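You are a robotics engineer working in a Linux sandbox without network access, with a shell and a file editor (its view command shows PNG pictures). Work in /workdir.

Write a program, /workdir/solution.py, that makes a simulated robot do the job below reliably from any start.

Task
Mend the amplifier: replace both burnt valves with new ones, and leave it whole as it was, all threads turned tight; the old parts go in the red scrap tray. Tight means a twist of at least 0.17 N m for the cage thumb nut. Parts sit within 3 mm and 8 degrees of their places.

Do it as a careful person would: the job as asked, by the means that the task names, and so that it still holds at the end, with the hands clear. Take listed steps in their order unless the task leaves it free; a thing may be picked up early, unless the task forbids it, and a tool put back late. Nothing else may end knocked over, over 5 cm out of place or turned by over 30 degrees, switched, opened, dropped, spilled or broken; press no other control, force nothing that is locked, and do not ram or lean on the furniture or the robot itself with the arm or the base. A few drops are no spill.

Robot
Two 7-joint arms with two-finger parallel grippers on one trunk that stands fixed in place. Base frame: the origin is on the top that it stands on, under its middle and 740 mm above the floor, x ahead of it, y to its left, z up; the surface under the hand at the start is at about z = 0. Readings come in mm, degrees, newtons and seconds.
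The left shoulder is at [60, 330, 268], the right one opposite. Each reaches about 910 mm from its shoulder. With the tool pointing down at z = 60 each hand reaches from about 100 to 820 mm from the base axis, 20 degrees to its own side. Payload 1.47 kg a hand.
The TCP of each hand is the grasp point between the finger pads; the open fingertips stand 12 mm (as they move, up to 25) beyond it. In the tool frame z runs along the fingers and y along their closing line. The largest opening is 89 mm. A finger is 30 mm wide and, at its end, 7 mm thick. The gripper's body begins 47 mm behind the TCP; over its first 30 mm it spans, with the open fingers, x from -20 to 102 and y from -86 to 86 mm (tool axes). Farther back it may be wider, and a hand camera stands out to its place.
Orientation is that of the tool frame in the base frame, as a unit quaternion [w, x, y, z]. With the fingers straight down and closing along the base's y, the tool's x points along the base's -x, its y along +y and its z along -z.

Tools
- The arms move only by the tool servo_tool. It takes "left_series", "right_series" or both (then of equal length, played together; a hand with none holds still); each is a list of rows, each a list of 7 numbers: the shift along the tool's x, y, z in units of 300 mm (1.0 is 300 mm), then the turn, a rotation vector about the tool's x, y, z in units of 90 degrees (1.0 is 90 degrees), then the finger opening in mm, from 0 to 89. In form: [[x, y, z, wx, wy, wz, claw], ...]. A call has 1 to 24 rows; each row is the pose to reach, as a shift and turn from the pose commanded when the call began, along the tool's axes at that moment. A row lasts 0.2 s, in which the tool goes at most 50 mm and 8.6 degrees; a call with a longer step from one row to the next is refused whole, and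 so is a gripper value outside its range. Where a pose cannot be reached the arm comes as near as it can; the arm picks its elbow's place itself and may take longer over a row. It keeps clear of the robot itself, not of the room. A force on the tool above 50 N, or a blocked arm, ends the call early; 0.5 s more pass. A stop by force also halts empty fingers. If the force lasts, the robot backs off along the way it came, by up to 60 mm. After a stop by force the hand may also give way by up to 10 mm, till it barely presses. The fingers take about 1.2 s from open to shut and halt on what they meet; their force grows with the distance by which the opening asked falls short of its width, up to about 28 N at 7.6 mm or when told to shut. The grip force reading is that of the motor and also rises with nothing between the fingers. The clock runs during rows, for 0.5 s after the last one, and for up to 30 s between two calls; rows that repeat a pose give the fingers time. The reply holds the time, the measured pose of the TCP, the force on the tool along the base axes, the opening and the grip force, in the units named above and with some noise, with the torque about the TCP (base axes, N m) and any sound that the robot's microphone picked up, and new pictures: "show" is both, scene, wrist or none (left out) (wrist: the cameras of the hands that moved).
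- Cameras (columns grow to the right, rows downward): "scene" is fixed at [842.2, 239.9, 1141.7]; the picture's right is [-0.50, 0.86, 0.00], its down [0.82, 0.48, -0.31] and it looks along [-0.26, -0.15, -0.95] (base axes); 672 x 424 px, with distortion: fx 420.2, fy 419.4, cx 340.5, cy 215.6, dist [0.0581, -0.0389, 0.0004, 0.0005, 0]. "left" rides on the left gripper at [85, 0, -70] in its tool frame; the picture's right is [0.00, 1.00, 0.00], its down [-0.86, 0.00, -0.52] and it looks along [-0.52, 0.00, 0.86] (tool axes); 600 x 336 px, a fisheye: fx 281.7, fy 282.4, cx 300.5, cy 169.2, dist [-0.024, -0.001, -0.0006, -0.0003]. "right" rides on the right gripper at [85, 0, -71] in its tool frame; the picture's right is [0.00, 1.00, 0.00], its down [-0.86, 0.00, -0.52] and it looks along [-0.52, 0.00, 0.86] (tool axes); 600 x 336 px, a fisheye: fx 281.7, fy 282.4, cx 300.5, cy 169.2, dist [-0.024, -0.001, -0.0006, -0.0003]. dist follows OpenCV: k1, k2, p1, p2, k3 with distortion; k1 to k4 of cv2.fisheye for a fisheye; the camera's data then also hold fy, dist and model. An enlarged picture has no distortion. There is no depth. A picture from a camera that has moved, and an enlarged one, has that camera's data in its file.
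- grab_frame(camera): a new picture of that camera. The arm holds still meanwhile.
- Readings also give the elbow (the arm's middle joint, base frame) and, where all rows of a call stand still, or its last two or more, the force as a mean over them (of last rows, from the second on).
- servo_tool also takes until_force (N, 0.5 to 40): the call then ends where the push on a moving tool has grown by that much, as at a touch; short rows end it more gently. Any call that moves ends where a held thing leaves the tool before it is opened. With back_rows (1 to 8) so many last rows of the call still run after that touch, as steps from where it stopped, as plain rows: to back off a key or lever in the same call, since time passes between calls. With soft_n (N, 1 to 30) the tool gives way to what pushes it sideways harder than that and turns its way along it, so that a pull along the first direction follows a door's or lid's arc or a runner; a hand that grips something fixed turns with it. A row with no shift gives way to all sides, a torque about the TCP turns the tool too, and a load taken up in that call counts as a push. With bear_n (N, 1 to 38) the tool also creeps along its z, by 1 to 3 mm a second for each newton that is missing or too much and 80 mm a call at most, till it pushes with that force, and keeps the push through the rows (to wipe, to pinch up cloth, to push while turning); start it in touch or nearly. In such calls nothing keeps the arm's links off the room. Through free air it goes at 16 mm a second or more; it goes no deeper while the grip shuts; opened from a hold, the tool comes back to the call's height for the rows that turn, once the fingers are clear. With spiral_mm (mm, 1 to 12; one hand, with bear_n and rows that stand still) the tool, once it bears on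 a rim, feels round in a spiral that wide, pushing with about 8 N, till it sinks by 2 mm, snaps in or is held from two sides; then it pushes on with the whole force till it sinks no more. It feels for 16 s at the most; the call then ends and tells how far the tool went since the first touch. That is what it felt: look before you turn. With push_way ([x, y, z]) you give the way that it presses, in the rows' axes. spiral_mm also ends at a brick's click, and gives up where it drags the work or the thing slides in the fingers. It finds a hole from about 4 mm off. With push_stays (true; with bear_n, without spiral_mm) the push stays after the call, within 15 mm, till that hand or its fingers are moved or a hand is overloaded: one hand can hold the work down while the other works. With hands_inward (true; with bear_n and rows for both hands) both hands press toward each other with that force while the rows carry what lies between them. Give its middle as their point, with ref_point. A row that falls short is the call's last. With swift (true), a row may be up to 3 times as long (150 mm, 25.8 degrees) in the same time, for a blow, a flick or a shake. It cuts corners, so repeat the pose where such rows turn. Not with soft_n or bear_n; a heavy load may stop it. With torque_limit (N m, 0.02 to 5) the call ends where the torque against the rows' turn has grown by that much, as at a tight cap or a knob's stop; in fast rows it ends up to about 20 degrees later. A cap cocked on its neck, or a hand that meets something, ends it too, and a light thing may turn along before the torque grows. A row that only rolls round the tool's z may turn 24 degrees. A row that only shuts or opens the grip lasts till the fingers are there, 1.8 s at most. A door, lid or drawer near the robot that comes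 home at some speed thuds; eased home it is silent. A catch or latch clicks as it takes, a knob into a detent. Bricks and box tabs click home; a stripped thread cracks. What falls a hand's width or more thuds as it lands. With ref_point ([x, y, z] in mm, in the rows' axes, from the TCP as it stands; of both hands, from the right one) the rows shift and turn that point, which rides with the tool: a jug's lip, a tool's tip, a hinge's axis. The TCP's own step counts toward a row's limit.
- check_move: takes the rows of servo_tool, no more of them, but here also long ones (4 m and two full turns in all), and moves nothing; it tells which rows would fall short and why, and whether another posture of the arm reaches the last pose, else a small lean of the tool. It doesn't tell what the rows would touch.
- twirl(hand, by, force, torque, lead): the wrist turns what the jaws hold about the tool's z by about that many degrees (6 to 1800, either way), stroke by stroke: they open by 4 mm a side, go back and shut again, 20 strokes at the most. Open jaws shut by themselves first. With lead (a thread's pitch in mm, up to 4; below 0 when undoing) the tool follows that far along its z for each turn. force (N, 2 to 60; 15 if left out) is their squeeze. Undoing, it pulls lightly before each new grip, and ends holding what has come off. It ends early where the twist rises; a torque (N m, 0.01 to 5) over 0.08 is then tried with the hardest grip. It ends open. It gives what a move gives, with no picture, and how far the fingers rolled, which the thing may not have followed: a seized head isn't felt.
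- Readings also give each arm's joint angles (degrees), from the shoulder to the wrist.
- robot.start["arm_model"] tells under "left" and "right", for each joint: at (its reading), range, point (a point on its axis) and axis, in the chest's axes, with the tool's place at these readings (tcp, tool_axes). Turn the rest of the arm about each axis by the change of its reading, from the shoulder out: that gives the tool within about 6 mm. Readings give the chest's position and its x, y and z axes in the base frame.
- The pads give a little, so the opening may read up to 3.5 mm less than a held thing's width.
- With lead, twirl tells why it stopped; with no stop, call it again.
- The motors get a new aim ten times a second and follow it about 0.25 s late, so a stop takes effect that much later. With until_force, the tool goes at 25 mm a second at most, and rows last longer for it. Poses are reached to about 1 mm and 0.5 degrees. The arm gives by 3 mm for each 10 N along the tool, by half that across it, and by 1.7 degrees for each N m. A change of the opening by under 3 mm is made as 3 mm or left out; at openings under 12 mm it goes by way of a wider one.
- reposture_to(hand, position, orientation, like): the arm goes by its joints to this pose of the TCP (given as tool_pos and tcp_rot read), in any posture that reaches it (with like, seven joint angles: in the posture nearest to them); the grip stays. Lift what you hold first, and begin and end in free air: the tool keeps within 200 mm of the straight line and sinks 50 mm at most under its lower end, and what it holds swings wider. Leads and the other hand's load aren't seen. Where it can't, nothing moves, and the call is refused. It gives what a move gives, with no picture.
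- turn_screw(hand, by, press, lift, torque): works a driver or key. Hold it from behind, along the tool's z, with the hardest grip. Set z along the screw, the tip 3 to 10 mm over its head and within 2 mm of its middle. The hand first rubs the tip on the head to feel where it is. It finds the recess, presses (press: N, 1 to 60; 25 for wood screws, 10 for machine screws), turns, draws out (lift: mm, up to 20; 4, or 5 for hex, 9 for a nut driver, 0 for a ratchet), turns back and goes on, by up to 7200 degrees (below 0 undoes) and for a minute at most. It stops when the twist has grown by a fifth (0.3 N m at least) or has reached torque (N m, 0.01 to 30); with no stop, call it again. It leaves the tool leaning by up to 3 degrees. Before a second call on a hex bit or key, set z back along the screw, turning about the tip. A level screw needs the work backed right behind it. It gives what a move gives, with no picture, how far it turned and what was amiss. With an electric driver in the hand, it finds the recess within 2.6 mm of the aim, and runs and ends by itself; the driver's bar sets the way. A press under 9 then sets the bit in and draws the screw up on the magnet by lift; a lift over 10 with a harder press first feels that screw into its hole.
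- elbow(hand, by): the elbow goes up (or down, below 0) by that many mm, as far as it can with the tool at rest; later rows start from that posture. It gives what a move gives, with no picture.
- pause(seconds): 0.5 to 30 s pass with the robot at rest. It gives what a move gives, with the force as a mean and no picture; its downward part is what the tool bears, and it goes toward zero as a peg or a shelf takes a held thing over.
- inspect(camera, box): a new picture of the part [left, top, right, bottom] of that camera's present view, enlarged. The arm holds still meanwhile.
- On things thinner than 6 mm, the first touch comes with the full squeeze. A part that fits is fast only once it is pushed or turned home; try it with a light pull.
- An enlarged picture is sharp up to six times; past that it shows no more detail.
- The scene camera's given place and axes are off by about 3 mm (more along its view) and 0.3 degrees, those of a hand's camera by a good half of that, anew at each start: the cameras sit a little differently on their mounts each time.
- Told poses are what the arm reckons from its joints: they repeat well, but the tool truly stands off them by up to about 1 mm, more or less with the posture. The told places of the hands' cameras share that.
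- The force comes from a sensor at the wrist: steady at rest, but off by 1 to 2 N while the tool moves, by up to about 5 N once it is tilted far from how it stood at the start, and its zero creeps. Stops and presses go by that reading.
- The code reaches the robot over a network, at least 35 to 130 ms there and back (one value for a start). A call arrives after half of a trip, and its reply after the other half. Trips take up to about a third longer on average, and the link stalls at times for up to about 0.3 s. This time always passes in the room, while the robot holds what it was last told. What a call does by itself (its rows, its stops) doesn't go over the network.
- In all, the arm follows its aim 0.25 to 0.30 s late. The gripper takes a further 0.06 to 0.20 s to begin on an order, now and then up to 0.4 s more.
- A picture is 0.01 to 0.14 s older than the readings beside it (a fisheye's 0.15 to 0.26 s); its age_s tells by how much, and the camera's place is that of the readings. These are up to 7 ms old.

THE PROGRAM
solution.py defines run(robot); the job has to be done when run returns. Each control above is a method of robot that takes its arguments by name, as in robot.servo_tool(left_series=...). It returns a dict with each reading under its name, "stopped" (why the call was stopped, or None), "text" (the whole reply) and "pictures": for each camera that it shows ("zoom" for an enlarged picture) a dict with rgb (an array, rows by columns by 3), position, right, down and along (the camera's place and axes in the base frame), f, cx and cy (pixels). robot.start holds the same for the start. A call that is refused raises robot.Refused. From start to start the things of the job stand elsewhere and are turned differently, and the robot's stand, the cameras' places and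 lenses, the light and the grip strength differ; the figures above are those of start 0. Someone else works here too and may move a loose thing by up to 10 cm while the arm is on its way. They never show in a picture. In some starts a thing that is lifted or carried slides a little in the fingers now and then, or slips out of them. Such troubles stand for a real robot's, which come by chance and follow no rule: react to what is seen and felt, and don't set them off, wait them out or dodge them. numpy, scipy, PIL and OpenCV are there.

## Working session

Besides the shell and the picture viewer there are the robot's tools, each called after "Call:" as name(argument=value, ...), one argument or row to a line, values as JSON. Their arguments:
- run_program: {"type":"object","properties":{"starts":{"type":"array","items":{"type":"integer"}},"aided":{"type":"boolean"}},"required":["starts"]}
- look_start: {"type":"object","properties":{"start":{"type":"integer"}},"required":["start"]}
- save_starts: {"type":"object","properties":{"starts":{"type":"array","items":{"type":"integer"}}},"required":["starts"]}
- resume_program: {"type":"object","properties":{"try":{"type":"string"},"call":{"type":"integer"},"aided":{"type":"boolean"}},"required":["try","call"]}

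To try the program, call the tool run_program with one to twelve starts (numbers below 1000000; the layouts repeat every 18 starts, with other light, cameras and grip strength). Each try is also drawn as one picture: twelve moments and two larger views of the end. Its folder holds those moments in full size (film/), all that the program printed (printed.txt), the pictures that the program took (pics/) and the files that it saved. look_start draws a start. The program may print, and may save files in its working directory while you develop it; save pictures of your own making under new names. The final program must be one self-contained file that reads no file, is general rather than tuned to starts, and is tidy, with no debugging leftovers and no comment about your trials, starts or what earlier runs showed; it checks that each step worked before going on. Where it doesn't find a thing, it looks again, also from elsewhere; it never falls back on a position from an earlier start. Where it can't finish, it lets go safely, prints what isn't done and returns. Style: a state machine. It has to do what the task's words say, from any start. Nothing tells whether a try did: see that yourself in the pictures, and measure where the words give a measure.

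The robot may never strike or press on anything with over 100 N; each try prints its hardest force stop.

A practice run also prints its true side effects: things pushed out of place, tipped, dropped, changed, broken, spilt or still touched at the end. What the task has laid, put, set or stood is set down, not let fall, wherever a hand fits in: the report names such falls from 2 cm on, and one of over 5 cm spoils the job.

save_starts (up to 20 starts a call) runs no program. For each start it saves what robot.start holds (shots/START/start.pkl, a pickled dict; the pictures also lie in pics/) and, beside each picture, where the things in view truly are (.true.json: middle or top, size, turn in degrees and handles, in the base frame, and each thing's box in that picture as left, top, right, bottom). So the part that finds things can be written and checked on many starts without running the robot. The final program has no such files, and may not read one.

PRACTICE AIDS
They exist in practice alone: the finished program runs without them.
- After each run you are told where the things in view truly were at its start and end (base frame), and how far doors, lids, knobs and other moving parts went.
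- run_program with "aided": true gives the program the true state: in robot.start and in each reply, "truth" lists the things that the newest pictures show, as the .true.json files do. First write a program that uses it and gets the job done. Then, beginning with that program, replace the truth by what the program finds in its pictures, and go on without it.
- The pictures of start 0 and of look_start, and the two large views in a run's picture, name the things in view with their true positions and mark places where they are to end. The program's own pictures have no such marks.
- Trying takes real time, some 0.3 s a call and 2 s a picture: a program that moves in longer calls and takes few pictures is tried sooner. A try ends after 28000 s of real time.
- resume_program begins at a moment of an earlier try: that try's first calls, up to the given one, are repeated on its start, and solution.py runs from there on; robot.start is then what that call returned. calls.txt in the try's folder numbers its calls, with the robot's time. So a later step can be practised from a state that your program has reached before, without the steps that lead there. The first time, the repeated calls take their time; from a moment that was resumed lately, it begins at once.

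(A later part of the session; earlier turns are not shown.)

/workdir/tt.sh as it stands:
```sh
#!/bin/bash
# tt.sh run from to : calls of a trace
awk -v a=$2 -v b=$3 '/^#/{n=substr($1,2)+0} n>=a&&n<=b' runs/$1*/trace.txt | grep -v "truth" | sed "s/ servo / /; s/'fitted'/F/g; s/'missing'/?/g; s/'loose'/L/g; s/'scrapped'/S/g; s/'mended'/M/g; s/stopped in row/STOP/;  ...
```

Call:
run_program(
  starts=[120,121,122,123,124,125,126,127,130,131,132,135],
  aided=true,
)

```text
start 120: the program ran to its end; ended at 670 s after 329 calls; force stops 0; side effects: none; picture: runs/032_start120/film.png
truly, at the start (base frame, mm): amplifier chassis middle [536.0, 140.0, 77.0], turned 82.0 degrees; valve cage middle [529.0, 140.0, 96.0], turned 82.0 degrees; new valve middle [590.0, -282.0, 15.0], turned -99.0 degrees; new valve middle [591.0, -75.0, 15.0], turned 91.0 degrees; cage thumb nut middle [520.0, 73.0, 149.0], turned 82.0 degrees; cage thumb nut middle [539.0, 208.0, 149.0], turned 82.0 degrees; burnt valve middle [526.0, 115.0, 84.0], turned 82.0 degrees; burnt valve middle [533.0, 166.0, 84.0], turned 82.0 degrees; red scrap tray top [565.0, 472.0, 3.0], turned 55.0 degrees; amplifier leaflet middle [274.0, 146.0, 133.0], turned 84.0 degrees; green band t-shirt middle [461.0, -494.0, 46.0], its own corners (two of the hem, then the upper outer ends) [[363.0, -451.0, 2.0], [395.0, -470.0, 1.0], [365.0, -534.0, 30.0], [365.0, -519.0, 4.0]], the middle of its top edge [520.0, -515.0, 79.0], 13% lying open; blue jack plug middle [324.0, 496.0, 16.0], turned 178.0 degrees; blue jack plug middle [290.0, 496.0, 16.0], turned 1.0 degrees; orange jack plug middle [364.0, 496.0, 16.0], turned 0.0 degrees
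truly, at the end (base frame, mm): amplifier chassis middle [536.0, 140.0, 77.0], turned 82.0 degrees; valve cage middle [529.0, 141.0, 96.0], turned 82.0 degrees; new valve middle [526.0, 115.0, 84.0], turned 82.0 degrees; new valve middle [533.0, 166.0, 84.0], turned 82.0 degrees; cage thumb nut middle [520.0, 73.0, 149.0], turned -73.0 degrees; cage thumb nut middle [539.0, 208.0, 149.0], turned -111.0 degrees; burnt valve middle [577.0, 433.0, 19.0], turned -61.0 degrees; burnt valve middle [547.0, 478.0, 19.0], turned 138.0 degrees; red scrap tray top [565.0, 472.0, 3.0], turned 55.0 degrees; green band t-shirt middle [461.0, -494.0, 46.0], its own corners (two of the hem, then the upper outer ends) [[363.0, -451.0, 2.0], [395.0, -470.0, 1.0], [365.0, -534.0, 30.0], [365.0, -519.0, 4.0]], the middle of its top edge [520.0, -515.0, 79.0], 13% lying open; orange jack plug middle [398.0, 496.0, 16.0], turned 1.0 degrees; orange jack plug middle [364.0, 496.0, 16.0], turned 0.0 degrees; blue jack plug middle [324.0, 496.0, 16.0], turned 178.0 degrees; blue jack plug middle [290.0, 496.0, 16.0], turned 1.0 degrees; amplifier leaflet middle [274.0, 146.0, 133.0], turned 84.0 degrees; red scrap tray middle [565.0, 472.0, 15.0], turned 55.0 degrees
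The amplifier is mended.

start 121: the program ran to its end; ended at 890 s after 426 calls; force stops 0; side effects: none; picture: runs/032_start121/film.png
truly, at the start (base frame, mm): amplifier chassis middle [568.0, 68.0, 77.0], turned 88.0 degrees; valve cage middle [561.0, 69.0, 96.0], turned 88.0 degrees; new valve middle [665.0, -236.0, 15.0], turned -3.0 degrees; new valve middle [604.0, -138.0, 40.0], turned -40.0 degrees; cage thumb nut middle [559.0, 1.0, 149.0], turned 88.0 degrees; cage thumb nut middle [563.0, 137.0, 149.0], turned 88.0 degrees; burnt valve middle [560.0, 43.0, 84.0], turned 88.0 degrees; burnt valve middle [562.0, 95.0, 84.0], turned 88.0 degrees; red scrap tray top [563.0, 417.0, 3.0], turned 55.0 degrees; amplifier leaflet middle [220.0, 0.0, 133.0], turned 83.0 degrees
truly, at the end (base frame, mm): amplifier chassis middle [567.0, 68.0, 77.0], turned 88.0 degrees; valve cage middle [560.0, 68.0, 96.0], turned 88.0 degrees; new valve middle [562.0, 94.0, 84.0], turned 88.0 degrees; new valve middle [559.0, 43.0, 85.0], turned 88.0 degrees; cage thumb nut middle [559.0, 1.0, 149.0], turned 132.0 degrees; cage thumb nut middle [563.0, 136.0, 149.0], turned -80.0 degrees; burnt valve middle [583.0, 388.0, 19.0], turned -39.0 degrees; burnt valve middle [521.0, 434.0, 19.0], turned 141.0 degrees; red scrap tray top [563.0, 417.0, 3.0], turned 55.0 degrees; green band t-shirt middle [412.0, -544.0, 46.0], its own corners (two of the hem, then the upper outer ends) [[313.0, -501.0, 2.0], [345.0, -519.0, 1.0], [315.0, -583.0, 30.0], [315.0, -569.0, 4.0]], the middle of its top edge [470.0, -565.0, 79.0], 13% lying open; orange jack plug middle [348.0, 446.0, 16.0], turned 1.0 degrees; orange jack plug middle [314.0, 446.0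, 16.0], turned 0.0 degrees; blue jack plug middle [274.0, 446.0, 16.0], turned 178.0 degrees; red scrap tray middle [563.0, 417.0, 15.0], turned 55.0 degrees; blue jack plug middle [240.0, 446.0, 16.0], turned 1.0 degrees; orange patch cord middle [331.0, 564.0, 12.0]
check_seat: the thumb nut does not sit in its place
The amplifier is mended.

start 122: the program ran to its end; ended at 731 s after 369 calls; force stops 0; side effects: none; picture: runs/032_start122/film.png
truly, at the start (base frame, mm): amplifier chassis middle [617.0, 23.0, 77.0], turned 74.0 degrees; valve cage middle [611.0, 25.0, 96.0], turned 74.0 degrees; new valve middle [573.0, -300.0, 15.0], turned -1.0 degrees; new valve middle [631.0, -416.0, 15.0], turned -92.0 degrees; cage thumb nut middle [593.0, -41.0, 149.0], turned 74.0 degrees; cage thumb nut middle [629.0, 90.0, 149.0], turned 74.0 degrees; burnt valve middle [604.0, 0.0, 84.0], turned 74.0 degrees; burnt valve middle [618.0, 50.0, 84.0], turned 74.0 degrees; red scrap tray top [622.0, 369.0, 3.0], turned 58.0 degrees; amplifier leaflet middle [269.0, 104.0, 133.0], turned 92.0 degrees
truly, at the end (base frame, mm): amplifier chassis middle [617.0, 23.0, 77.0], turned 74.0 degrees; valve cage middle [611.0, 25.0, 96.0], turned 74.0 degrees; new valve middle [618.0, 50.0, 84.0], turned 74.0 degrees; new valve middle [605.0, 0.0, 84.0], turned 74.0 degrees; cage thumb nut middle [593.0, -41.0, 149.0], turned -98.0 degrees; cage thumb nut middle [629.0, 90.0, 149.0], turned -110.0 degrees; burnt valve middle [629.0, 367.0, 19.0], turned 129.0 degrees; burnt valve middle [573.0, 392.0, 19.0], turned -18.0 degrees; red scrap tray top [622.0, 369.0, 3.0], turned 58.0 degrees; orange jack plug middle [398.0, 396.0, 16.0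], turned 1.0 degrees; orange jack plug middle [364.0, 396.0, 16.0], turned 0.0 degrees; blue jack plug middle [324.0, 396.0, 16.0], turned 178.0 degrees; blue jack plug middle [290.0, 396.0, 16.0], turned 1.0 degrees; orange patch cord middle [381.0, 514.0, 12.0]; green band t-shirt middle [462.0, -594.0, 46.0], its own corners (two of the hem, then the upper outer ends) [[363.0, -551.0, 2.0], [395.0, -569.0, 1.0], [365.0, -633.0, 30.0], [365.0, -619.0, 4.0]], the middle of its top edge [520.0, -615.0, 79.0], 13% lying open; pink jack plug middle [250.0, 396.0, 16.0], turned 178.0 degrees
The amplifier is mended.

start 123: the program ran to its end; ended at 663 s after 327 calls; force stops 0; side effects: none; picture: runs/032_start123/film.png
truly, at the start (base frame, mm): amplifier chassis middle [653.0, 92.0, 77.0], turned 85.0 degrees; valve cage middle [647.0, 93.0, 96.0], turned 85.0 degrees; new valve middle [601.0, -313.0, 54.0], turned 95.0 degrees; new valve middle [480.0, -233.0, 15.0], turned -79.0 degrees; cage thumb nut middle [641.0, 25.0, 149.0], turned 85.0 degrees; cage thumb nut middle [653.0, 161.0, 149.0], turned 85.0 degrees; burnt valve middle [644.0, 67.0, 84.0], turned 85.0 degrees; burnt valve middle [649.0, 119.0, 84.0], turned 85.0 degrees; red scrap tray top [589.0, 417.0, 3.0], turned 85.0 degrees; amplifier leaflet middle [219.0, 76.0, 133.0], turned 94.0 degrees
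truly, at the end (base frame, mm): amplifier chassis middle [653.0, 92.0, 77.0], turned 85.0 degrees; valve cage middle [647.0, 93.0, 96.0], turned 85.0 degrees; new valve middle [650.0, 119.0, 84.0], turned 85.0 degrees; new valve middle [645.0, 67.0, 84.0], turned 85.0 degrees; cage thumb nut middle [641.0, 25.0, 149.0], turned -72.0 degrees; cage thumb nut middle [653.0, 161.0, 149.0], turned -107.0 degrees; burnt valve middle [621.0, 407.0, 18.0], turned 142.0 degrees; burnt valve middle [550.0, 411.0, 18.0], turned 144.0 degrees; red scrap tray top [589.0, 417.0, 3.0], turned 85.0 degrees; green band t-shirt middle [412.0, -544.0, 46.0], its own corners (two of the hem, then the upper outer ends) [[313.0, -501.0, 2.0], [345.0, -519.0, 1.0], [315.0, -583.0, 30.0], [315.0, -569.0, 4.0]], the middle of its top edge [470.0, -565.0, 79.0], 13% lying open; orange jack plug middle [348.0, 446.0, 16.0], turned 1.0 degrees; orange jack plug middle [314.0, 446.0, 16.0], turned 0.0 degrees; blue jack plug middle [274.0, 446.0, 16.0], turned 178.0 degrees; red scrap tray middle [589.0, 417.0, 15.0], turned 85.0 degrees; blue jack plug middle [240.0, 446.0, 16.0], turned 1.0 degrees; orange patch cord middle [331.0, 564.0, 12.0]
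The amplifier is mended.

start 124: the program ran to its end; ended at 750 s after 395 calls; force stops 0; side effects: none; picture: runs/032_start124/film.png
truly, at the start (base frame, mm): amplifier chassis middle [597.0, 64.0, 77.0], turned 113.0 degrees; valve cage middle [591.0, 62.0, 96.0], turned 113.0 degrees; new valve middle [572.0, -325.0, 15.0], turned 81.0 degrees; new valve middle [634.0, -166.0, 15.0], turned 178.0 degrees; cage thumb nut middle [618.0, -1.0, 149.0], turned 113.0 degrees; cage thumb nut middle [564.0, 124.0, 149.0], turned 113.0 degrees; burnt valve middle [602.0, 38.0, 84.0], turned 113.0 degrees; burnt valve middle [581.0, 86.0, 84.0], turned 113.0 degrees; red scrap tray top [557.0, 385.0, 3.0], turned 88.0 degrees; amplifier leaflet middle [234.0, 44.0, 133.0], turned 101.0 degrees
truly, at the end (base frame, mm): amplifier chassis middle [597.0, 64.0, 77.0], turned 113.0 degrees; valve cage middle [591.0, 62.0, 96.0], turned 113.0 degrees; new valve middle [581.0, 86.0, 84.0], turned 113.0 degrees; new valve middle [602.0, 38.0, 84.0], turned 113.0 degrees; cage thumb nut middle [618.0, -1.0, 149.0], turned -3.0 degrees; cage thumb nut middle [564.0, 124.0, 149.0], turned -69.0 degrees; burnt valve middle [580.0, 383.0, 19.0], turned -46.0 degrees; burnt valve middle [503.0, 385.0, 19.0], turned -33.0 degrees; red scrap tray top [557.0, 385.0, 3.0], turned 88.0 degrees; green band t-shirt middle [411.0, -544.0, 46.0], its own corners (two of the hem, then the upper outer ends) [[313.0, -501.0, 2.0], [345.0, -520.0, 1.0], [315.0, -584.0, 30.0], [315.0, -569.0, 4.0]], the middle of its top edge [470.0, -565.0, 79.0], 13% lying open; orange jack plug middle [348.0, 446.0, 16.0], turned 1.0 degrees; orange jack plug middle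 [314.0, 446.0, 16.0], turned 0.0 degrees; red scrap tray middle [557.0, 385.0, 15.0], turned 88.0 degrees; blue jack plug middle [274.0, 446.0, 16.0], turned 178.0 degrees; blue jack plug middle [240.0, 446.0, 16.0], turned 1.0 degrees; orange patch cord middle [331.0, 564.0, 12.0]
lift_part: the left fingers shut to 12 mm on the thumb nut
The amplifier is mended.

start 125: the program ran to its end; ended at 816 s after 396 calls; force stops 0; side effects: none; picture: runs/032_start125/film.png
truly, at the start (base frame, mm): amplifier chassis middle [658.0, 166.0, 77.0], turned 92.0 degrees; valve cage middle [651.0, 166.0, 96.0], turned 92.0 degrees; new valve middle [578.0, -137.0, 15.0], turned -7.0 degrees; new valve middle [690.0, -87.0, 15.0], turned -8.0 degrees; cage thumb nut middle [653.0, 98.0, 149.0], turned 92.0 degrees; cage thumb nut middle [649.0, 234.0, 149.0], turned 92.0 degrees; burnt valve middle [652.0, 140.0, 84.0], turned 92.0 degrees; burnt valve middle [650.0, 192.0, 84.0], turned 92.0 degrees; red scrap tray top [674.0, 464.0, 3.0], turned 98.0 degrees; amplifier leaflet middle [278.0, 229.0, 133.0], turned 96.0 degrees; green band t-shirt middle [461.0, -444.0, 46.0], its own corners (two of the hem, then the upper outer ends) [[363.0, -401.0, 2.0], [395.0, -420.0, 1.0], [365.0, -484.0, 30.0], [365.0, -469.0, 4.0]], the middle of its top edge [520.0, -465.0, 79.0], 13% lying open
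truly, at the end (base frame, mm): amplifier chassis middle [658.0, 166.0, 77.0], turned 92.0 degrees; valve cage middle [651.0, 165.0, 96.0], turned 91.0 degrees; new valve middle [651.0, 192.0, 84.0], turned 91.0 degrees; new valve middle [652.0, 140.0, 84.0], turned 91.0 degrees; cage thumb nut middle [653.0, 98.0, 148.0], turned -75.0 degrees; cage thumb nut middle [649.0, 234.0, 149.0], turned -68.0 degrees; burnt valve middle [717.0, 468.0, 19.0], turned 9.0 degrees; burnt valve middle [651.0, 465.0, 19.0], turned 123.0 degrees; red scrap tray top [674.0, 464.0, 3.0], turned 98.0 degrees; green band t-shirt middle [461.0, -444.0, 46.0], its own corners (two of the hem, then the upper outer ends) [[363.0, -401.0, 2.0], [395.0, -420.0, 1.0], [365.0, -484.0, 30.0], [365.0, -469.0, 4.0]], the middle of its top edge [520.0, -465.0, 79.0], 13% lying open; amplifier leaflet middle [278.0, 229.0, 133.0], turned 96.0 degrees; orange jack plug middle [398.0, 546.0, 16.0], turned 1.0 degrees; orange jack plug middle [364.0, 546.0, 16.0], turned 0.0 degrees; blue jack plug middle [324.0, 546.0, 16.0], turned 178.0 degrees; blue jack plug middle [290.0, 546.0, 16.0], turned 1.0 degrees; pink jack plug middle [250.0, 546.0, 16.0], turned 178.0 degrees
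park: the cage does not come to rest where it should
The amplifier is mended.

start 126: the program ran to its end; ended at 819 s after 423 calls; force stops 0; side effects: none; picture: runs/032_start126/film.png
truly, at the start (base frame, mm): amplifier chassis middle [532.0, 168.0, 77.0], turned 88.0 degrees; valve cage middle [525.0, 169.0, 96.0], turned 88.0 degrees; new valve middle [510.0, -165.0, 16.0], turned -17.0 degrees; new valve middle [666.0, -52.0, 15.0], turned 9.0 degrees; cage thumb nut middle [523.0, 101.0, 149.0], turned 88.0 degrees; cage thumb nut middle [527.0, 237.0, 149.0], turned 88.0 degrees; burnt valve middle [524.0, 143.0, 84.0], turned 88.0 degrees; burnt valve middle [526.0, 195.0, 84.0], turned 88.0 degrees; red scrap tray top [653.0, 496.0, 3.0], turned 113.0 degrees; amplifier leaflet middle [263.0, 140.0, 133.0], turned 81.0 degrees; green band t-shirt middle [461.0, -444.0, 46.0], its own corners (two of the hem, then the upper outer ends) [[363.0, -401.0, 2.0], [395.0, -420.0, 1.0], [365.0, -484.0, 30.0], [365.0, -469.0, 4.0]], the middle of its top edge [520.0, -465.0, 79.0], 13% lying open; valve block middle [622.0, -130.0, 12.0], turned 95.0 degrees; orange jack plug middle [364.0, 546.0, 16.0], turned 0.0 degrees; orange jack plug middle [398.0, 546.0, 16.0], turned 1.0 degrees; blue jack plug middle [324.0, 546.0, 16.0], turned 178.0 degrees
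truly, at the end (base frame, mm): amplifier chassis middle [532.0, 168.0, 77.0], turned 88.0 degrees; valve cage middle [525.0, 169.0, 96.0], turned 88.0 degrees; new valve middle [526.0, 195.0, 84.0], turned 88.0 degrees; new valve middle [525.0, 143.0, 84.0], turned 88.0 degrees; cage thumb nut middle [523.0, 101.0, 149.0], turned -70.0 degrees; cage thumb nut middle [527.0, 236.0, 149.0], turned -71.0 degrees; burnt valve middle [609.0, 466.0, 18.0], turned 161.0 degrees; burnt valve middle [666.0, 494.0, 19.0], turned 145.0 degrees; red scrap tray top [653.0, 496.0, 3.0], turned 113.0 degrees; green band t-shirt middle [461.0, -444.0, 46.0], its own corners (two of the hem, then the upper outer ends) [[363.0, -401.0, 2.0], [395.0, -420.0, 1.0], [365.0, -484.0, 30.0], [365.0, -469.0, 4.0]], the middle of its top edge [520.0, -465.0, 79.0], 13% lying open; orange jack plug middle [398.0, 546.0, 16.0], turned 1.0 degrees; orange jack plug middle [364.0, 546.0, 16.0], turned 0.0 degrees; amplifier leaflet middle [263.0, 140.0, 133.0], turned 81.0 degrees; blue jack plug middle [324.0, 546.0, 16.0], turned 178.0 degrees; blue jack plug middle [290.0, 546.0, 16.0], turned 1.0 degrees; pink jack plug middle [250.0, 546.0, 16.0], turned 178.0 degrees
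press_valve: the new valve does not go home
The amplifier is mended.

start 127: the program ran to its end; ended at 743 s after 367 calls; force stops 0; side effects: none; picture: runs/032_start127/film.png
truly, at the start (base frame, mm): amplifier chassis middle [621.0, 130.0, 77.0], turned 58.0 degrees; valve cage middle [615.0, 134.0, 96.0], turned 58.0 degrees; new valve middle [673.0, -112.0, 15.0], turned 22.0 degrees; new valve middle [691.0, -235.0, 15.0], turned -13.0 degrees; cage thumb nut middle [579.0, 76.0, 149.0], turned 58.0 degrees; cage thumb nut middle [651.0, 191.0, 149.0], turned 58.0 degrees; burnt valve middle [601.0, 112.0, 84.0], turned 58.0 degrees; burnt valve middle [629.0, 156.0, 84.0], turned 58.0 degrees; red scrap tray top [689.0, 432.0, 3.0], turned 85.0 degrees; amplifier leaflet middle [281.0, 25.0, 133.0], turned 95.0 degrees
truly, at the end (base frame, mm): amplifier chassis middle [621.0, 130.0, 77.0], turned 58.0 degrees; valve cage middle [615.0, 134.0, 96.0], turned 58.0 degrees; new valve middle [601.0, 112.0, 84.0], turned 58.0 degrees; new valve middle [629.0, 155.0, 84.0], turned 58.0 degrees; cage thumb nut middle [579.0, 76.0, 149.0], turned -111.0 degrees; cage thumb nut middle [651.0, 191.0, 149.0], turned 173.0 degrees; burnt valve middle [633.0, 442.0, 19.0], turned -152.0 degrees; burnt valve middle [692.0, 434.0, 19.0], turned 135.0 degrees; red scrap tray top [689.0, 432.0, 3.0], turned 85.0 degrees; green band t-shirt middle [462.0, -494.0, 46.0], its own corners (two of the hem, then the upper outer ends) [[363.0, -451.0, 2.0], [395.0, -469.0, 1.0], [365.0, -533.0, 30.0], [365.0, -519.0, 4.0]], the middle of its top edge [520.0, -515.0, 79.0], 13% lying open; orange jack plug middle [398.0, 496.0, 16.0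], turned 1.0 degrees; orange jack plug middle [364.0, 496.0, 16.0], turned 0.0 degrees; blue jack plug middle [324.0, 496.0, 16.0], turned 178.0 degrees; blue jack plug middle [290.0, 496.0, 16.0], turned 1.0 degrees; pink jack plug middle [250.0, 496.0, 16.0], turned 178.0 degrees; pink jack plug middle [216.0, 496.0, 16.0], turned 1.0 degrees
undo_nut: the thumb nut has slipped out of the left hand
The amplifier is mended.

start 130: the program ran to its end; ended at 664 s after 321 calls; force stops 0; side effects: none; picture: runs/032_start130/film.png
truly, at the start (base frame, mm): amplifier chassis middle [502.0, 38.0, 77.0], turned 85.0 degrees; valve cage middle [495.0, 39.0, 96.0], turned 85.0 degrees; new valve middle [685.0, -267.0, 15.0], turned 175.0 degrees; new valve middle [624.0, -250.0, 54.0], turned 87.0 degrees; cage thumb nut middle [489.0, -29.0, 149.0], turned 85.0 degrees; cage thumb nut middle [502.0, 107.0, 149.0], turned 85.0 degrees; burnt valve middle [493.0, 13.0, 84.0], turned 85.0 degrees; burnt valve middle [498.0, 65.0, 84.0], turned 85.0 degrees; red scrap tray top [609.0, 380.0, 3.0], turned 96.0 degrees; amplifier leaflet middle [281.0, -77.0, 133.0], turned 92.0 degrees
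truly, at the end (base frame, mm): amplifier chassis middle [502.0, 38.0, 77.0], turned 85.0 degrees; valve cage middle [496.0, 39.0, 96.0], turned 85.0 degrees; new valve middle [493.0, 13.0, 84.0], turned 85.0 degrees; new valve middle [498.0, 65.0, 84.0], turned 85.0 degrees; cage thumb nut middle [489.0, -29.0, 148.0], turned -91.0 degrees; cage thumb nut middle [502.0, 107.0, 149.0], turned -62.0 degrees; burnt valve middle [564.0, 381.0, 18.0], turned 125.0 degrees; burnt valve middle [604.0, 373.0, 18.0], turned -52.0 degrees; red scrap tray top [609.0, 380.0, 3.0], turned 96.0 degrees; orange jack plug middle [398.0, 396.0, 16.0], turned 1.0 degrees; orange jack plug middle [364.0, 396.0, 16.0], turned 0.0 degrees; blue jack plug middle [324.0, 396.0, 16.0], turned 178.0 degrees; blue jack plug middle [290.0, 396.0, 16.0], turned 1.0 degrees; orange patch cord middle [381.0, 514.0, 12.0]; green band t-shirt middle [462.0, -594.0, 46.0], its own corners (two of the hem, then the upper outer ends) [[363.0, -551.0, 2.0], [395.0, -569.0, 1.0], [365.0, -633.0, 30.0], [365.0, -619.0, 4.0]], the middle of its top edge [520.0, -615.0, 79.0], 13% lying open; pink jack plug middle [250.0, 396.0, 16.0], turned 178.0 degrees
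The amplifier is mended.

start 131: the program ran to its end; ended at 630 s after 320 calls; force stops 0; side effects: none; picture: runs/032_start131/film.png
truly, at the start (base frame, mm): amplifier chassis middle [569.0, 65.0, 77.0], turned 65.0 degrees; valve cage middle [564.0, 68.0, 96.0], turned 65.0 degrees; new valve middle [580.0, -267.0, 54.0], turned 90.0 degrees; new valve middle [634.0, -249.0, 16.0], turned 161.0 degrees; cage thumb nut middle [535.0, 6.0, 149.0], turned 65.0 degrees; cage thumb nut middle [592.0, 130.0, 149.0], turned 65.0 degrees; burnt valve middle [553.0, 44.0, 84.0], turned 65.0 degrees; burnt valve middle [574.0, 91.0, 84.0], turned 65.0 degrees; red scrap tray top [590.0, 374.0, 3.0], turned 79.0 degrees; amplifier leaflet middle [236.0, 110.0, 133.0], turned 92.0 degrees
truly, at the end (base frame, mm): amplifier chassis middle [570.0, 65.0, 77.0], turned 65.0 degrees; valve cage middle [563.0, 67.0, 96.0], turned 65.0 degrees; new valve middle [575.0, 91.0, 84.0], turned 66.0 degrees; new valve middle [553.0, 44.0, 84.0], turned 66.0 degrees; cage thumb nut middle [535.0, 6.0, 149.0], turned -99.0 degrees; cage thumb nut middle [592.0, 130.0, 149.0], turned -98.0 degrees; burnt valve middle [524.0, 374.0, 19.0], turned 133.0 degrees; burnt valve middle [574.0, 363.0, 19.0], turned 138.0 degrees; red scrap tray top [590.0, 374.0, 3.0], turned 79.0 degrees; green band t-shirt middle [411.0, -544.0, 46.0], its own corners (two of the hem, then the upper outer ends) [[313.0, -501.0, 2.0], [345.0, -520.0, 1.0], [315.0, -584.0, 30.0], [315.0, -569.0, 4.0]], the middle of its top edge [470.0, -565.0, 79.0], 13% lying open; orange jack plug middle [348.0, 446.0, 16.0], turned 1.0 degrees; orange jack plug middle [314.0,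 446.0, 16.0], turned 0.0 degrees; blue jack plug middle [274.0, 446.0, 16.0], turned 178.0 degrees; red scrap tray middle [590.0, 374.0, 15.0], turned 79.0 degrees; blue jack plug middle [240.0, 446.0, 16.0], turned 1.0 degrees; orange patch cord middle [331.0, 564.0, 12.0]
The amplifier is mended.

start 132: the program ran to its end; ended at 785 s after 375 calls; force stops 0; side effects: none; picture: runs/032_start132/film.png
truly, at the start (base frame, mm): amplifier chassis middle [585.0, 65.0, 77.0], turned 98.0 degrees; valve cage middle [579.0, 64.0, 96.0], turned 98.0 degrees; new valve middle [596.0, -294.0, 54.0], turned 87.0 degrees; new valve middle [601.0, -220.0, 54.0], turned 87.0 degrees; cage thumb nut middle [588.0, -3.0, 149.0], turned 98.0 degrees; cage thumb nut middle [569.0, 131.0, 149.0], turned 98.0 degrees; burnt valve middle [582.0, 38.0, 84.0], turned 98.0 degrees; burnt valve middle [575.0, 90.0, 84.0], turned 98.0 degrees; red scrap tray top [612.0, 371.0, 3.0], turned 96.0 degrees; amplifier leaflet middle [221.0, 31.0, 133.0], turned 105.0 degrees
truly, at the end (base frame, mm): amplifier chassis middle [585.0, 65.0, 77.0], turned 98.0 degrees; valve cage middle [578.0, 65.0, 96.0], turned 97.0 degrees; new valve middle [582.0, 38.0, 84.0], turned 98.0 degrees; new valve middle [575.0, 90.0, 84.0], turned 98.0 degrees; cage thumb nut middle [588.0, -3.0, 149.0], turned -70.0 degrees; cage thumb nut middle [569.0, 131.0, 149.0], turned -60.0 degrees; burnt valve middle [641.0, 369.0, 19.0], turned -49.0 degrees; burnt valve middle [574.0, 369.0, 19.0], turned 121.0 degrees; red scrap tray top [612.0, 371.0, 3.0], turned 96.0 degrees; green band t-shirt middle [411.0, -544.0, 46.0], its own corners (two of the hem, then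 the upper outer ends) [[313.0, -501.0, 2.0], [345.0, -520.0, 1.0], [315.0, -584.0, 30.0], [315.0, -569.0, 4.0]], the middle of its top edge [470.0, -565.0, 79.0], 13% lying open; orange jack plug middle [348.0, 446.0, 16.0], turned 1.0 degrees; orange jack plug middle [314.0, 446.0, 16.0], turned 0.0 degrees; blue jack plug middle [274.0, 446.0, 16.0], turned 178.0 degrees; blue jack plug middle [240.0, 446.0, 16.0], turned 1.0 degrees; red scrap tray middle [612.0, 371.0, 15.0], turned 96.0 degrees; orange patch cord middle [331.0, 564.0, 12.0]
undo_nut: the thumb nut has slipped out of the left hand
screw_down: row 2 steps farther than a row can; nothing moved
The amplifier is mended.

start 135: the program ran to its end; ended at 626 s after 306 calls; force stops 0; side effects: none; picture: runs/032_start135/film.png
truly, at the start (base frame, mm): amplifier chassis middle [522.0, 124.0, 77.0], turned 74.0 degrees; valve cage middle [515.0, 125.0, 96.0], turned 74.0 degrees; new valve middle [650.0, -261.0, 54.0], turned 98.0 degrees; new valve middle [713.0, -220.0, 16.0], turned -9.0 degrees; cage thumb nut middle [497.0, 60.0, 149.0], turned 74.0 degrees; cage thumb nut middle [534.0, 191.0, 149.0], turned 74.0 degrees; burnt valve middle [508.0, 100.0, 84.0], turned 74.0 degrees; burnt valve middle [522.0, 151.0, 84.0], turned 74.0 degrees; red scrap tray top [680.0, 431.0, 3.0], turned 87.0 degrees; amplifier leaflet middle [269.0, 163.0, 133.0], turned 87.0 degrees; green band t-shirt middle [461.0, -494.0, 46.0], its own corners (two of the hem, then the upper outer ends) [[363.0, -451.0, 2.0], [395.0, -470.0, 1.0], [365.0, -534.0, 30.0], [365.0, -519.0, 4.0]], the middle of its top edge [520.0, -515.0, 79.0], 13% lying open; orange jack plug middle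 [398.0, 496.0, 16.0], turned 1.0 degrees; orange jack plug middle [364.0, 496.0, 16.0], turned 0.0 degrees; blue jack plug middle [324.0, 496.0, 16.0], turned 178.0 degrees; blue jack plug middle [290.0, 496.0, 16.0], turned 1.0 degrees; pink jack plug middle [250.0, 496.0, 16.0], turned 178.0 degrees
truly, at the end (base frame, mm): amplifier chassis middle [522.0, 124.0, 77.0], turned 74.0 degrees; valve cage middle [515.0, 126.0, 96.0], turned 74.0 degrees; new valve middle [523.0, 150.0, 85.0], turned 74.0 degrees; new valve middle [509.0, 100.0, 84.0], turned 74.0 degrees; cage thumb nut middle [497.0, 60.0, 149.0], turned -94.0 degrees; cage thumb nut middle [534.0, 191.0, 149.0], turned -112.0 degrees; burnt valve middle [631.0, 423.0, 18.0], turned 137.0 degrees; burnt valve middle [677.0, 424.0, 19.0], turned 121.0 degrees; red scrap tray top [680.0, 431.0, 3.0], turned 87.0 degrees; green band t-shirt middle [461.0, -494.0, 46.0], its own corners (two of the hem, then the upper outer ends) [[363.0, -451.0, 2.0], [395.0, -470.0, 1.0], [365.0, -534.0, 30.0], [365.0, -519.0, 4.0]], the middle of its top edge [520.0, -515.0, 79.0], 13% lying open; orange jack plug middle [398.0, 496.0, 16.0], turned 1.0 degrees; orange jack plug middle [364.0, 496.0, 16.0], turned 0.0 degrees; blue jack plug middle [324.0, 496.0, 16.0], turned 178.0 degrees; amplifier leaflet middle [269.0, 163.0, 133.0], turned 87.0 degrees; blue jack plug middle [290.0, 496.0, 16.0], turned 1.0 degrees; pink jack plug middle [250.0, 496.0, 16.0], turned 178.0 degrees
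The amplifier is mended.
```

```bash
cd /workdir; grep -l leant runs/032*/trace.txt; for s in 120 121 122 123 124 125 126 127 130 131 132 135; do echo -n "$s rep $(grep -c ' repos ' runs/032_start$s/trace.txt) T: "; grep "torque_limit\|== check_seat" runs/032_start$s/trace.txt | grep -B1 "== check_seat" | grep -o "T\[[^]]*\]" | tr '\n' ' '; echo; done; grep -n -B1 "!!" runs/032*/trace.txt | grep -v "^--" | cut -c1-230
```

```text
120 rep 2 T: T[0.06,-0.06,-0.27] T[0.06,-0.06,-0.28] 
121 rep 8 T: T[0.1,0.11,-0.22] T[-0.01,0.04,-0.08] T[-0.01,-0.02,-0.25] 
122 rep 11 T: T[-0.03,-0.08,-0.3] T[0.06,0.04,-0.23] 
123 rep 6 T: T[0.04,-0.01,-0.32] T[-0.01,0.07,-0.31] 
124 rep 10 T: T[-0.05,-0.06,-0.34] T[-0.04,0.0,-0.24] 
125 rep 9 T: T[-0.06,0.09,-0.22] T[-0.1,0.06,-0.37] 
126 rep 11 T: T[0.0,-0.02,-0.24] T[0.03,-0.1,-0.27] 
127 rep 9 T: T[0.02,-0.05,-0.22] T[0.07,0.05,-0.22] 
130 rep 4 T: T[0.04,-0.04,-0.22] T[0.03,0.06,-0.35] 
131 rep 2 T: T[0.04,0.06,-0.29] T[0.07,0.05,-0.27] 
132 rep 8 T: T[-0.11,-0.02,-0.24] T[-0.04,-0.02,-0.26] 
135 rep 5 T: T[0.02,-0.16,-0.35] T[-0.06,-0.1,-0.23] 
runs/032_start121/trace.txt-544-     fit see_seated nut_outline sup 0.80 seen 1.00 moved [-0.3, -0.3, -1.7] 0.0deg -> [557.0,-0.8,145.8] yaw 88.1 z[-0.0,-0.0,1.0]
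runs/032_start121/trace.txt:545:!! SETBACK check_seat
runs/032_start124/trace.txt-495-#321 t=608.7 (2r) servo l[2] [422.8,259.3,77.2] F[-0.1,0.3,-0.4] T[-0.02,-0.02,0.01] op 44.1/0.1 j[28,-3,-17,12]
runs/032_start124/trace.txt:496:!! SETBACK lift_part
runs/032_start125/trace.txt-137-#85 t=220.8 (2r) servo l[1] [497.1,151.6,115.9] F[0.0,0.5,-1.3] T[-0.07,0.0,-0.03] op 52.0/28.2 j[35,9,-13,-56]
runs/032_start125/trace.txt:138:!! SETBACK park
runs/032_start126/trace.txt-358-#231 t=479.2 (2r) servo l[1] [523.6,143.8,197.4] F[-0.2,0.1,-0.3] T[-0.01,-0.03,0.01] op 44.4/0.1 j[33,8,-12,19]
runs/032_start126/trace.txt:359:!! SETBACK press_valve
runs/032_start127/trace.txt-78-#41 t=96.3 (3r) servo l[4] [650.2,189.8,199.4] F[0.1,-0.1,0.0] T[0.02,0.03,0.01] op 10.4/0.0 j[31,30,-23,160] stopped in row 4 (left hand): the held thing left the tool; the commanded pose is now the
runs/032_start127/trace.txt:79:!! SETBACK undo_nut
runs/032_start132/trace.txt-113-#70 t=181.9 (4r) servo l[4] [587.8,-3.4,198.8] F[-0.4,0.0,0.5] T[-0.01,-0.06,0.0] op 10.5/0.0 j[54,35,-31,159] stopped in row 4 (left hand): the held thing left the tool; the commanded pose is now t
runs/032_start132/trace.txt:114:!! SETBACK undo_nut
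runs/032_start132/trace.txt-522-#326 t=692.1 (9r) servo l[10] [587.6,-2.3,168.2] F[-2.1,2.0,0.2] T[0.06,0.23,0.06] op 23.0/27.9 j[7,37,35,-164] torque_limit=0.24
runs/032_start132/trace.txt:523:!! SETBACK screw_down
```

```bash
cd /workdir; grep -n "== fit_nut\|== screw_down\|== check_seat\|== undo_nut" runs/032_start121/trace.txt | cut -c1-60; ./tt.sh 032_start121 318 350 250 | cut -c1-200; grep -A1 "== recover" runs/032_start121/trace.txt | tail -1
```

```text
57:== undo_nut (call 22) real 72s ['fitted', 'fitted', 'fitt
90:== undo_nut (call 49) real 256s ['loose', 'fitted', 'fitt
318:== check_seat (call 200) real 875s ['loose', 'loose', 'l
399:== check_seat (call 255) real 1071s ['loose', 'loose', '
427:== check_seat (call 272) real 1130s ['loose', 'loose', '
444:== fit_nut (call 281) real 1158s ['held', 'loose', 'mend
456:== screw_down (call 289) real 1183s ['started', 'loose',
482:== check_seat (call 313) real 1362s ['mended', 'loose', 
498:== fit_nut (call 321) real 1387s ['mended', 'held', 'men
512:== screw_down (call 331) real 1478s ['mended', 'started'
536:== check_seat (call 353) real 1662s ['mended', 'mended',
611:== undo_nut (call 379) real 1727s ['mended', 'fitted', '
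628:== fit_nut (call 393) real 1841s ['mended', 'held', 'men
639:== screw_down (call 400) real 1869s ['mended', 'started'
664:== check_seat (call 423) real 2040s ['mended', 'mended',
#318 t=632.8 (1r) l[1] [432.7,280.5,77.3] F[0.6,0.1,0.8] T[-0.02,0.08,0.01] op 44.5/0.0 j[8,-2,0,8]
#319 t=635.7 (4r) l[11] [432.4,280.2,27.9] F[-0.1,-0.3,0.3] T[0.05,-0.03,0.01] op 44.5/0.1 j[8,7,0,8] until_force=5
#320 t=637.1 (3r) l[1] [432.8,280.2,27.9] F[0.0,-0.1,0.0] T[0.0,0.01,0.01] op 23.2/27.3 j[8,7,0,8]
#321 t=638.4 (4r) l[3] [433.5,280.0,68.0] F[0.9,-0.2,0.2] T[0.03,0.12,0.0] op 23.2/27.7 j[8,0,0,8]
== fit_nut (call 321) real 1387s [M, 'held', M, S, S, M, M]
#322 t=641.8 (8r) l[13] [558.9,-0.8,217.7] F[0.3,-0.4,-0.3] T[0.06,0.03,0.01] op 23.2/28.1 j[23,26,14,4]
#323 t=644.2 (7r) l[8] [558.8,-0.4,217.6] F[0.4,-0.7,-0.6] T[0.09,0.06,0.01] op 23.2/28.3 j[42,26,-11,162]
#324 t=645.3 (2r) l[2] [559.0,-0.7,218.0] F[0.3,0.2,-0.2] T[-0.04,0.04,0.01] op 23.2/27.9 j[42,26,-11,162]
#325 t=645.3 (1r) inspe left
     fit see_load nut_outline sup 0.93 seen 0.83 moved [-1.3, 0.2, 0.2] 1.6deg -> [557.6,-0.3,190.3] yaw 131.1 z[0.013,-0.018,1.0]
#326 t=645.3 (1r) inspe left
     fit fit_nut stud_outline sup 0.97 seen 1.00 moved [0.1, -0.3, 0.0] 0.0deg -> [557.4,-0.7,142.5] yaw 88.1 z[0.0,0.0,1.0]
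#327 t=646.8 (3r) l[2] [559.8,-0.5,186.0] F[0.7,-0.2,0.1] T[0.04,0.1,0.0] op 23.2/28.1 j[42,26,-11,161]
#328 t=647.7 (2r) l[1] [558.7,-0.4,185.9] F[0.4,-0.1,-0.1] T[0.01,0.03,0.01] op 23.2/28.1 j[42,26,-11,161]
#329 t=649.3 (4r) l[8] [558.6,-0.9,179.1] F[0.0,0.2,0.0] T[-0.03,0.0,0.0] op 23.2/28.0 j[42,27,-11,161] until_force=3 STOP 5 : FORCE
#330 t=666.8 (61r) l[2] [558.1,-0.9,175.7] F[1.9,6.6,4.2] T[-0.02,-0.12,-0.02] op 23.2/28.0 j[42,26,-11,162] bear_n=6 spiral_mm=3 the left tool went since the first touch: [-0.3, 0.0, -0.4]
#331 t=667.7 (4r) l[1] [558.1,-1.0,175.7] F[2.1,6.7,4.5] T[-0.03,-0.04,0.04] op 23.2/28.0 j[42,26,-11,161]
== screw_down (call 331) real 1478s [M, 'started', M, S, S, M, M]
#332 t=668.5 (4r) l[1] [558.1,-1.0,175.7] F[1.9,6.4,4.5] T[0.0,-0.08,0.02] op 23.2/28.2 j[42,26,-11,161]
#333 t=672.2 (12r) l[15] [558.5,-0.7,174.6] F[3.2,7.0,5.8] T[0.08,0.1,0.03] op 23.2/27.8 j[0,34,44,-158] torque_limit=0.13
#334 t=676.9 (9r) l[16] [555.5,-5.2,171.5] F[2.8,0.5,-0.2] T[0.03,-0.11,-0.02] op 32.8/1.7 j[44,27,-12,161]
#335 t=678.2 (3r) l[1] [558.9,-1.9,172.1] F[8.1,2.8,0.2] T[0.05,-0.1,0.0] op 23.2/28.4 j[44,27,-12,161]
#336 t=682.6 (17r) l[15] [559.7,-1.2,171.3] F[8.1,4.5,0.6] T[-0.07,-0.14,0.02] op 23.2/28.0 j[0,34,43,-158] torque_limit=0.13
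#337 t=687.3 (10r) l[16] [556.3,-5.0,170.9] F[2.8,1.0,1.1] T[0.01,-0.11,0.0] op 32.8/1.4 j[44,27,-13,161]
#338 t=688.6 (4r) l[1] [559.2,-2.2,171.3] F[8.1,2.5,0.1] T[0.06,-0.14,-0.01] op 24.0/27.8 j[44,27,-13,161]
#339 t=693.4 (18r) l[15] [560.4,-1.5,170.4] F[10.7,2.7,0.3] T[-0.08,-0.06,0.0] op 23.2/28.1 j[1,34,42,-158] torque_limit=0.13
#340 t=698.1 (9r) l[16] [556.1,-4.6,169.8] F[2.8,0.4,1.1] T[0.09,-0.12,-0.01] op 32.8/1.1 j[45,27,-13,161]
#341 t=699.6 (3r) l[1] [558.9,-1.7,170.3] F[7.3,4.0,0.4] T[-0.01,-0.08,-0.01] op 24.8/28.3 j[44,27,-13,161]
#342 t=703.6 (11r) l[15] [559.2,-1.0,169.3] F[5.8,5.2,1.5] T[-0.06,-0.11,0.02] op 24.8/27.7 j[1,33,42,-158] torque_limit=0.13
#343 t=708.3 (11r) l[16] [555.8,-4.6,169.1] F[2.6,1.6,1.0] T[0.07,-0.05,-0.01] op 33.5/2.1 j[45,27,-13,160]
#344 t=709.5 (4r) l[1] [559.0,-2.0,169.4] F[6.5,4.0,1.1] T[0.08,-0.1,0.02] op 24.8/28.2 j[45,27,-14,160]
#345 t=713.6 (14r) l[15] [559.2,-1.2,168.2] F[8.9,4.2,0.2] T[0.05,-0.06,0.01] op 24.8/27.4 j[1,34,42,-158] torque_limit=0.13
#346 t=718.3 (10r) l[16] [555.7,-5.6,167.7] F[2.9,0.7,0.0] T[-0.01,-0.03,-0.03] op 33.2/1.1 j[45,28,-14,160]
#347 t=719.7 (6r) l[1] [559.2,-2.2,168.1] F[9.5,2.7,0.7] T[0.01,-0.14,-0.01] op 23.2/27.7 j[45,28,-14,160]
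#348 t=722.6 (11r) l[15] [555.9,1.5,167.4] F[1.4,-0.6,0.2] T[0.07,0.04,0.03] op 23.2/28.3 j[22,28,15,-7] torque_limit=0.13 STOP 10 : the torque grew by the amount asked; the commanded pose is now the 
#349 t=727.3 (16r) l[14] [558.4,2.3,167.6] F[1.5,0.5,0.2] T[0.01,0.02,-0.09] op 23.2/28.1 j[14,30,25,-65] torque_limit=0.28 STOP 13 : the torque grew by the amount asked; the commanded pose is now the
#350 t=728.3 (4r) l[14] [558.5,2.2,167.6] F[1.1,0.3,0.4] T[0.0,0.03,-0.08] op 23.2/28.2 j[14,30,25,-66] torque_limit=0.16 STOP 2 : the torque grew by the amount asked; the commanded pose is now the me
     truth [('valve cag',[560,68,96],88,0),('new valve',[562,94,84],88,1),('new valve',[559,43,85],88,2),('cage thum',[559,0,151],-131,0),('cage thum',[563,136,149],-80,0),('burnt val',[583,388,19],-39,92),('burnt val',[521,434,19],141,93),('valve blo',[602,-242,12],85,0)]
```

```bash
cd /workdir; ./tt.sh 032_start132 312 345 250 | grep -v furnish| cut -c1-230
```

```text
#312 t=649.5 (54r) l[2] [588.8,-3.0,175.7] F[11.8,2.9,2.0] T[-0.06,-0.08,-0.03] op 23.0/28.2 j[52,34,-27,160] bear_n=6 spiral_mm=3 the left tool went since the first touch: [-0.2, -0.1, -0.3]
#313 t=650.4 (2r) l[1] [588.8,-3.0,175.7] F[11.8,3.0,2.0] T[-0.11,-0.07,-0.02] op 23.0/27.7 j[52,34,-27,160]
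== screw_down (call 313) real 1459s [M, 'started', M, S, S, M, M]
#314 t=651.3 (2r) l[1] [588.8,-3.0,175.7] F[11.6,3.1,2.0] T[-0.11,-0.09,-0.03] op 23.0/27.8 j[52,34,-27,160]
#315 t=655.7 (16r) l[15] [588.9,-2.6,173.6] F[10.7,3.2,1.8] T[-0.03,-0.21,0.03] op 23.0/27.6 j[9,35,31,-158] torque_limit=0.13
#316 t=660.4 (11r) l[16] [583.8,-5.3,171.0] F[3.9,1.5,0.6] T[0.0,-0.1,-0.03] op 33.1/1.8 j[52,34,-26,160]
#317 t=661.7 (4r) l[1] [587.3,-1.8,171.5] F[8.7,4.8,0.3] T[0.04,-0.07,0.0] op 23.0/27.7 j[52,34,-27,160]
#318 t=666.4 (19r) l[15] [587.1,-2.4,169.4] F[7.1,4.7,0.1] T[0.06,-0.11,0.03] op 23.0/27.7 j[9,35,31,-158] torque_limit=0.13
#319 t=671.1 (12r) l[16] [584.2,-5.9,170.4] F[4.0,1.1,0.3] T[0.03,-0.05,-0.02] op 33.9/1.4 j[52,34,-26,160]
#320 t=672.4 (4r) l[1] [587.3,-1.6,170.9] F[7.7,5.3,0.3] T[0.01,-0.13,-0.01] op 23.0/27.7 j[52,34,-27,160]
#321 t=676.9 (14r) l[15] [587.0,-2.3,169.1] F[6.8,6.1,1.9] T[-0.1,0.04,0.04] op 23.0/28.0 j[9,36,31,-157] torque_limit=0.13
#322 t=681.5 (10r) l[16] [584.0,-5.9,169.5] F[3.3,1.4,0.4] T[-0.01,-0.07,-0.03] op 33.5/1.3 j[52,34,-26,160]
#323 t=683.0 (4r) l[1] [587.2,-1.8,169.9] F[9.2,3.8,0.3] T[-0.01,-0.14,0.01] op 23.0/27.8 j[52,34,-27,160]
#324 t=686.0 (9r) l[15] [588.5,-3.6,168.5] F[1.2,0.1,1.2] T[0.09,-0.06,-0.03] op 23.0/27.7 j[22,33,14,-52] torque_limit=0.13 STOP 12 : the torque grew by the amount asked; the commanded pose is now the measured one
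#325 t=689.4 (11r) l[14] [587.8,-3.0,168.5] F[-2.2,2.5,1.4] T[0.12,0.14,-0.01] op 23.0/27.8 j[13,35,26,-118] torque_limit=0.22
#326 t=692.1 (9r) l[10] [587.6,-2.3,168.2] F[-2.1,2.0,0.2] T[0.06,0.23,0.06] op 23.0/27.9 j[7,37,35,-164] torque_limit=0.24
!! SETBACK screw_down
== recover (call 326) real 1585s [M, 'started', M, S, S, M, M]
#327 t=693.7 (3r) l[2] [588.3,-3.6,169.2] F[0.2,0.3,0.3] T[-0.04,0.03,0.0] op 31.2/0.0 j[7,37,35,-164]
#328 t=696.8 (3r) l[6] [587.2,-2.0,229.2] F[0.1,0.1,0.2] T[-0.02,0.02,0.0] op 31.2/0.0 j[7,34,36,-165] until_force=6
#329 t=697.8 (1r) r[2] [419.3,-379.4,362.4] F[0.1,-0.2,-0.2] T[0.05,0.04,0.01] op 88.9/0.1 j[0,-22,-6,-6]
== survey (call 329) real 1593s [M, 'started', M, S, S, M, M]
#330 t=701.1 (6r) l[13] [422.0,381.9,359.3] F[0.0,0.2,0.3] T[-0.03,-0.01,0.0] op 88.5/0.1 j[-25,-22,13,-13]
#331 t=703.2 (4r) r[7] [579.4,-302.6,389.4] F[0.1,-0.2,-0.3] T[0.03,0.0,0.01] op 88.9/0.0 j[-1,10,5,94]
#332 t=704.3 (2r) r[2] [579.4,-304.4,385.9] F[-0.1,-0.1,-0.3] T[0.03,0.0,0.01] op 88.9/0.0 j[-1,10,4,94]
#333 t=704.3 (1r) inspe right
#334 t=706.5 (4r) r[7] [420.1,-380.3,358.6] F[0.1,-0.3,-0.5] T[0.05,0.02,-0.01] op 88.9/0.0 j[-2,-22,-4,-6]
#335 t=708.8 (4r) l[8] [561.8,163.9,385.1] F[0.2,0.1,0.1] T[-0.02,0.04,-0.01] op 88.5/0.1 j[-13,15,39,114]
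#336 t=710.5 (3r) repos l[0] [561.0,163.3,386.1] F[0.3,0.3,0.1] T[-0.04,0.04,-0.01] op 88.5/0.1 j[18,12,1,108]
#337 t=710.5 (1r) inspe left
#338 t=713.3 (5r) l[10] [600.7,483.1,386.1] F[0.2,0.0,0.2] T[-0.01,0.03,-0.01] op 88.5/0.1 j[-7,21,-13,72]
#339 t=713.3 (1r) inspe left
#340 t=713.3 (1r) grab_ scene
== measure (call 340) real 1626s [M, 'started', M, S, S, M, M]
#341 t=719.2 (9r) l[11] [534.4,115.3,247.7] F[-0.1,0.1,0.3] T[-0.01,-0.02,0.0] op 88.5/0.1 j[17,9,8,49]
#342 t=719.2 (1r) inspe left
#343 t=721.5 (3r) l[7] [553.6,166.7,247.1] F[0.0,0.1,0.2] T[-0.02,0.0,0.0] op 88.5/0.2 j[7,9,12,-47]
#344 t=721.5 (1r) inspe left
     fit measure nut_outline sup 0.75 seen 1.00 moved [-0.3, 0.3, 0.0] 0.0deg -> [569.4,131.8,142.5] yaw 97.8 z[0.0,0.0,1.0]
#345 t=724.0 (3r) l[6] [551.2,-12.1,249.4] F[0.2,0.0,0.1] T[0.0,0.02,0.0] op 88.5/0.1 j[28,26,9,50]
```

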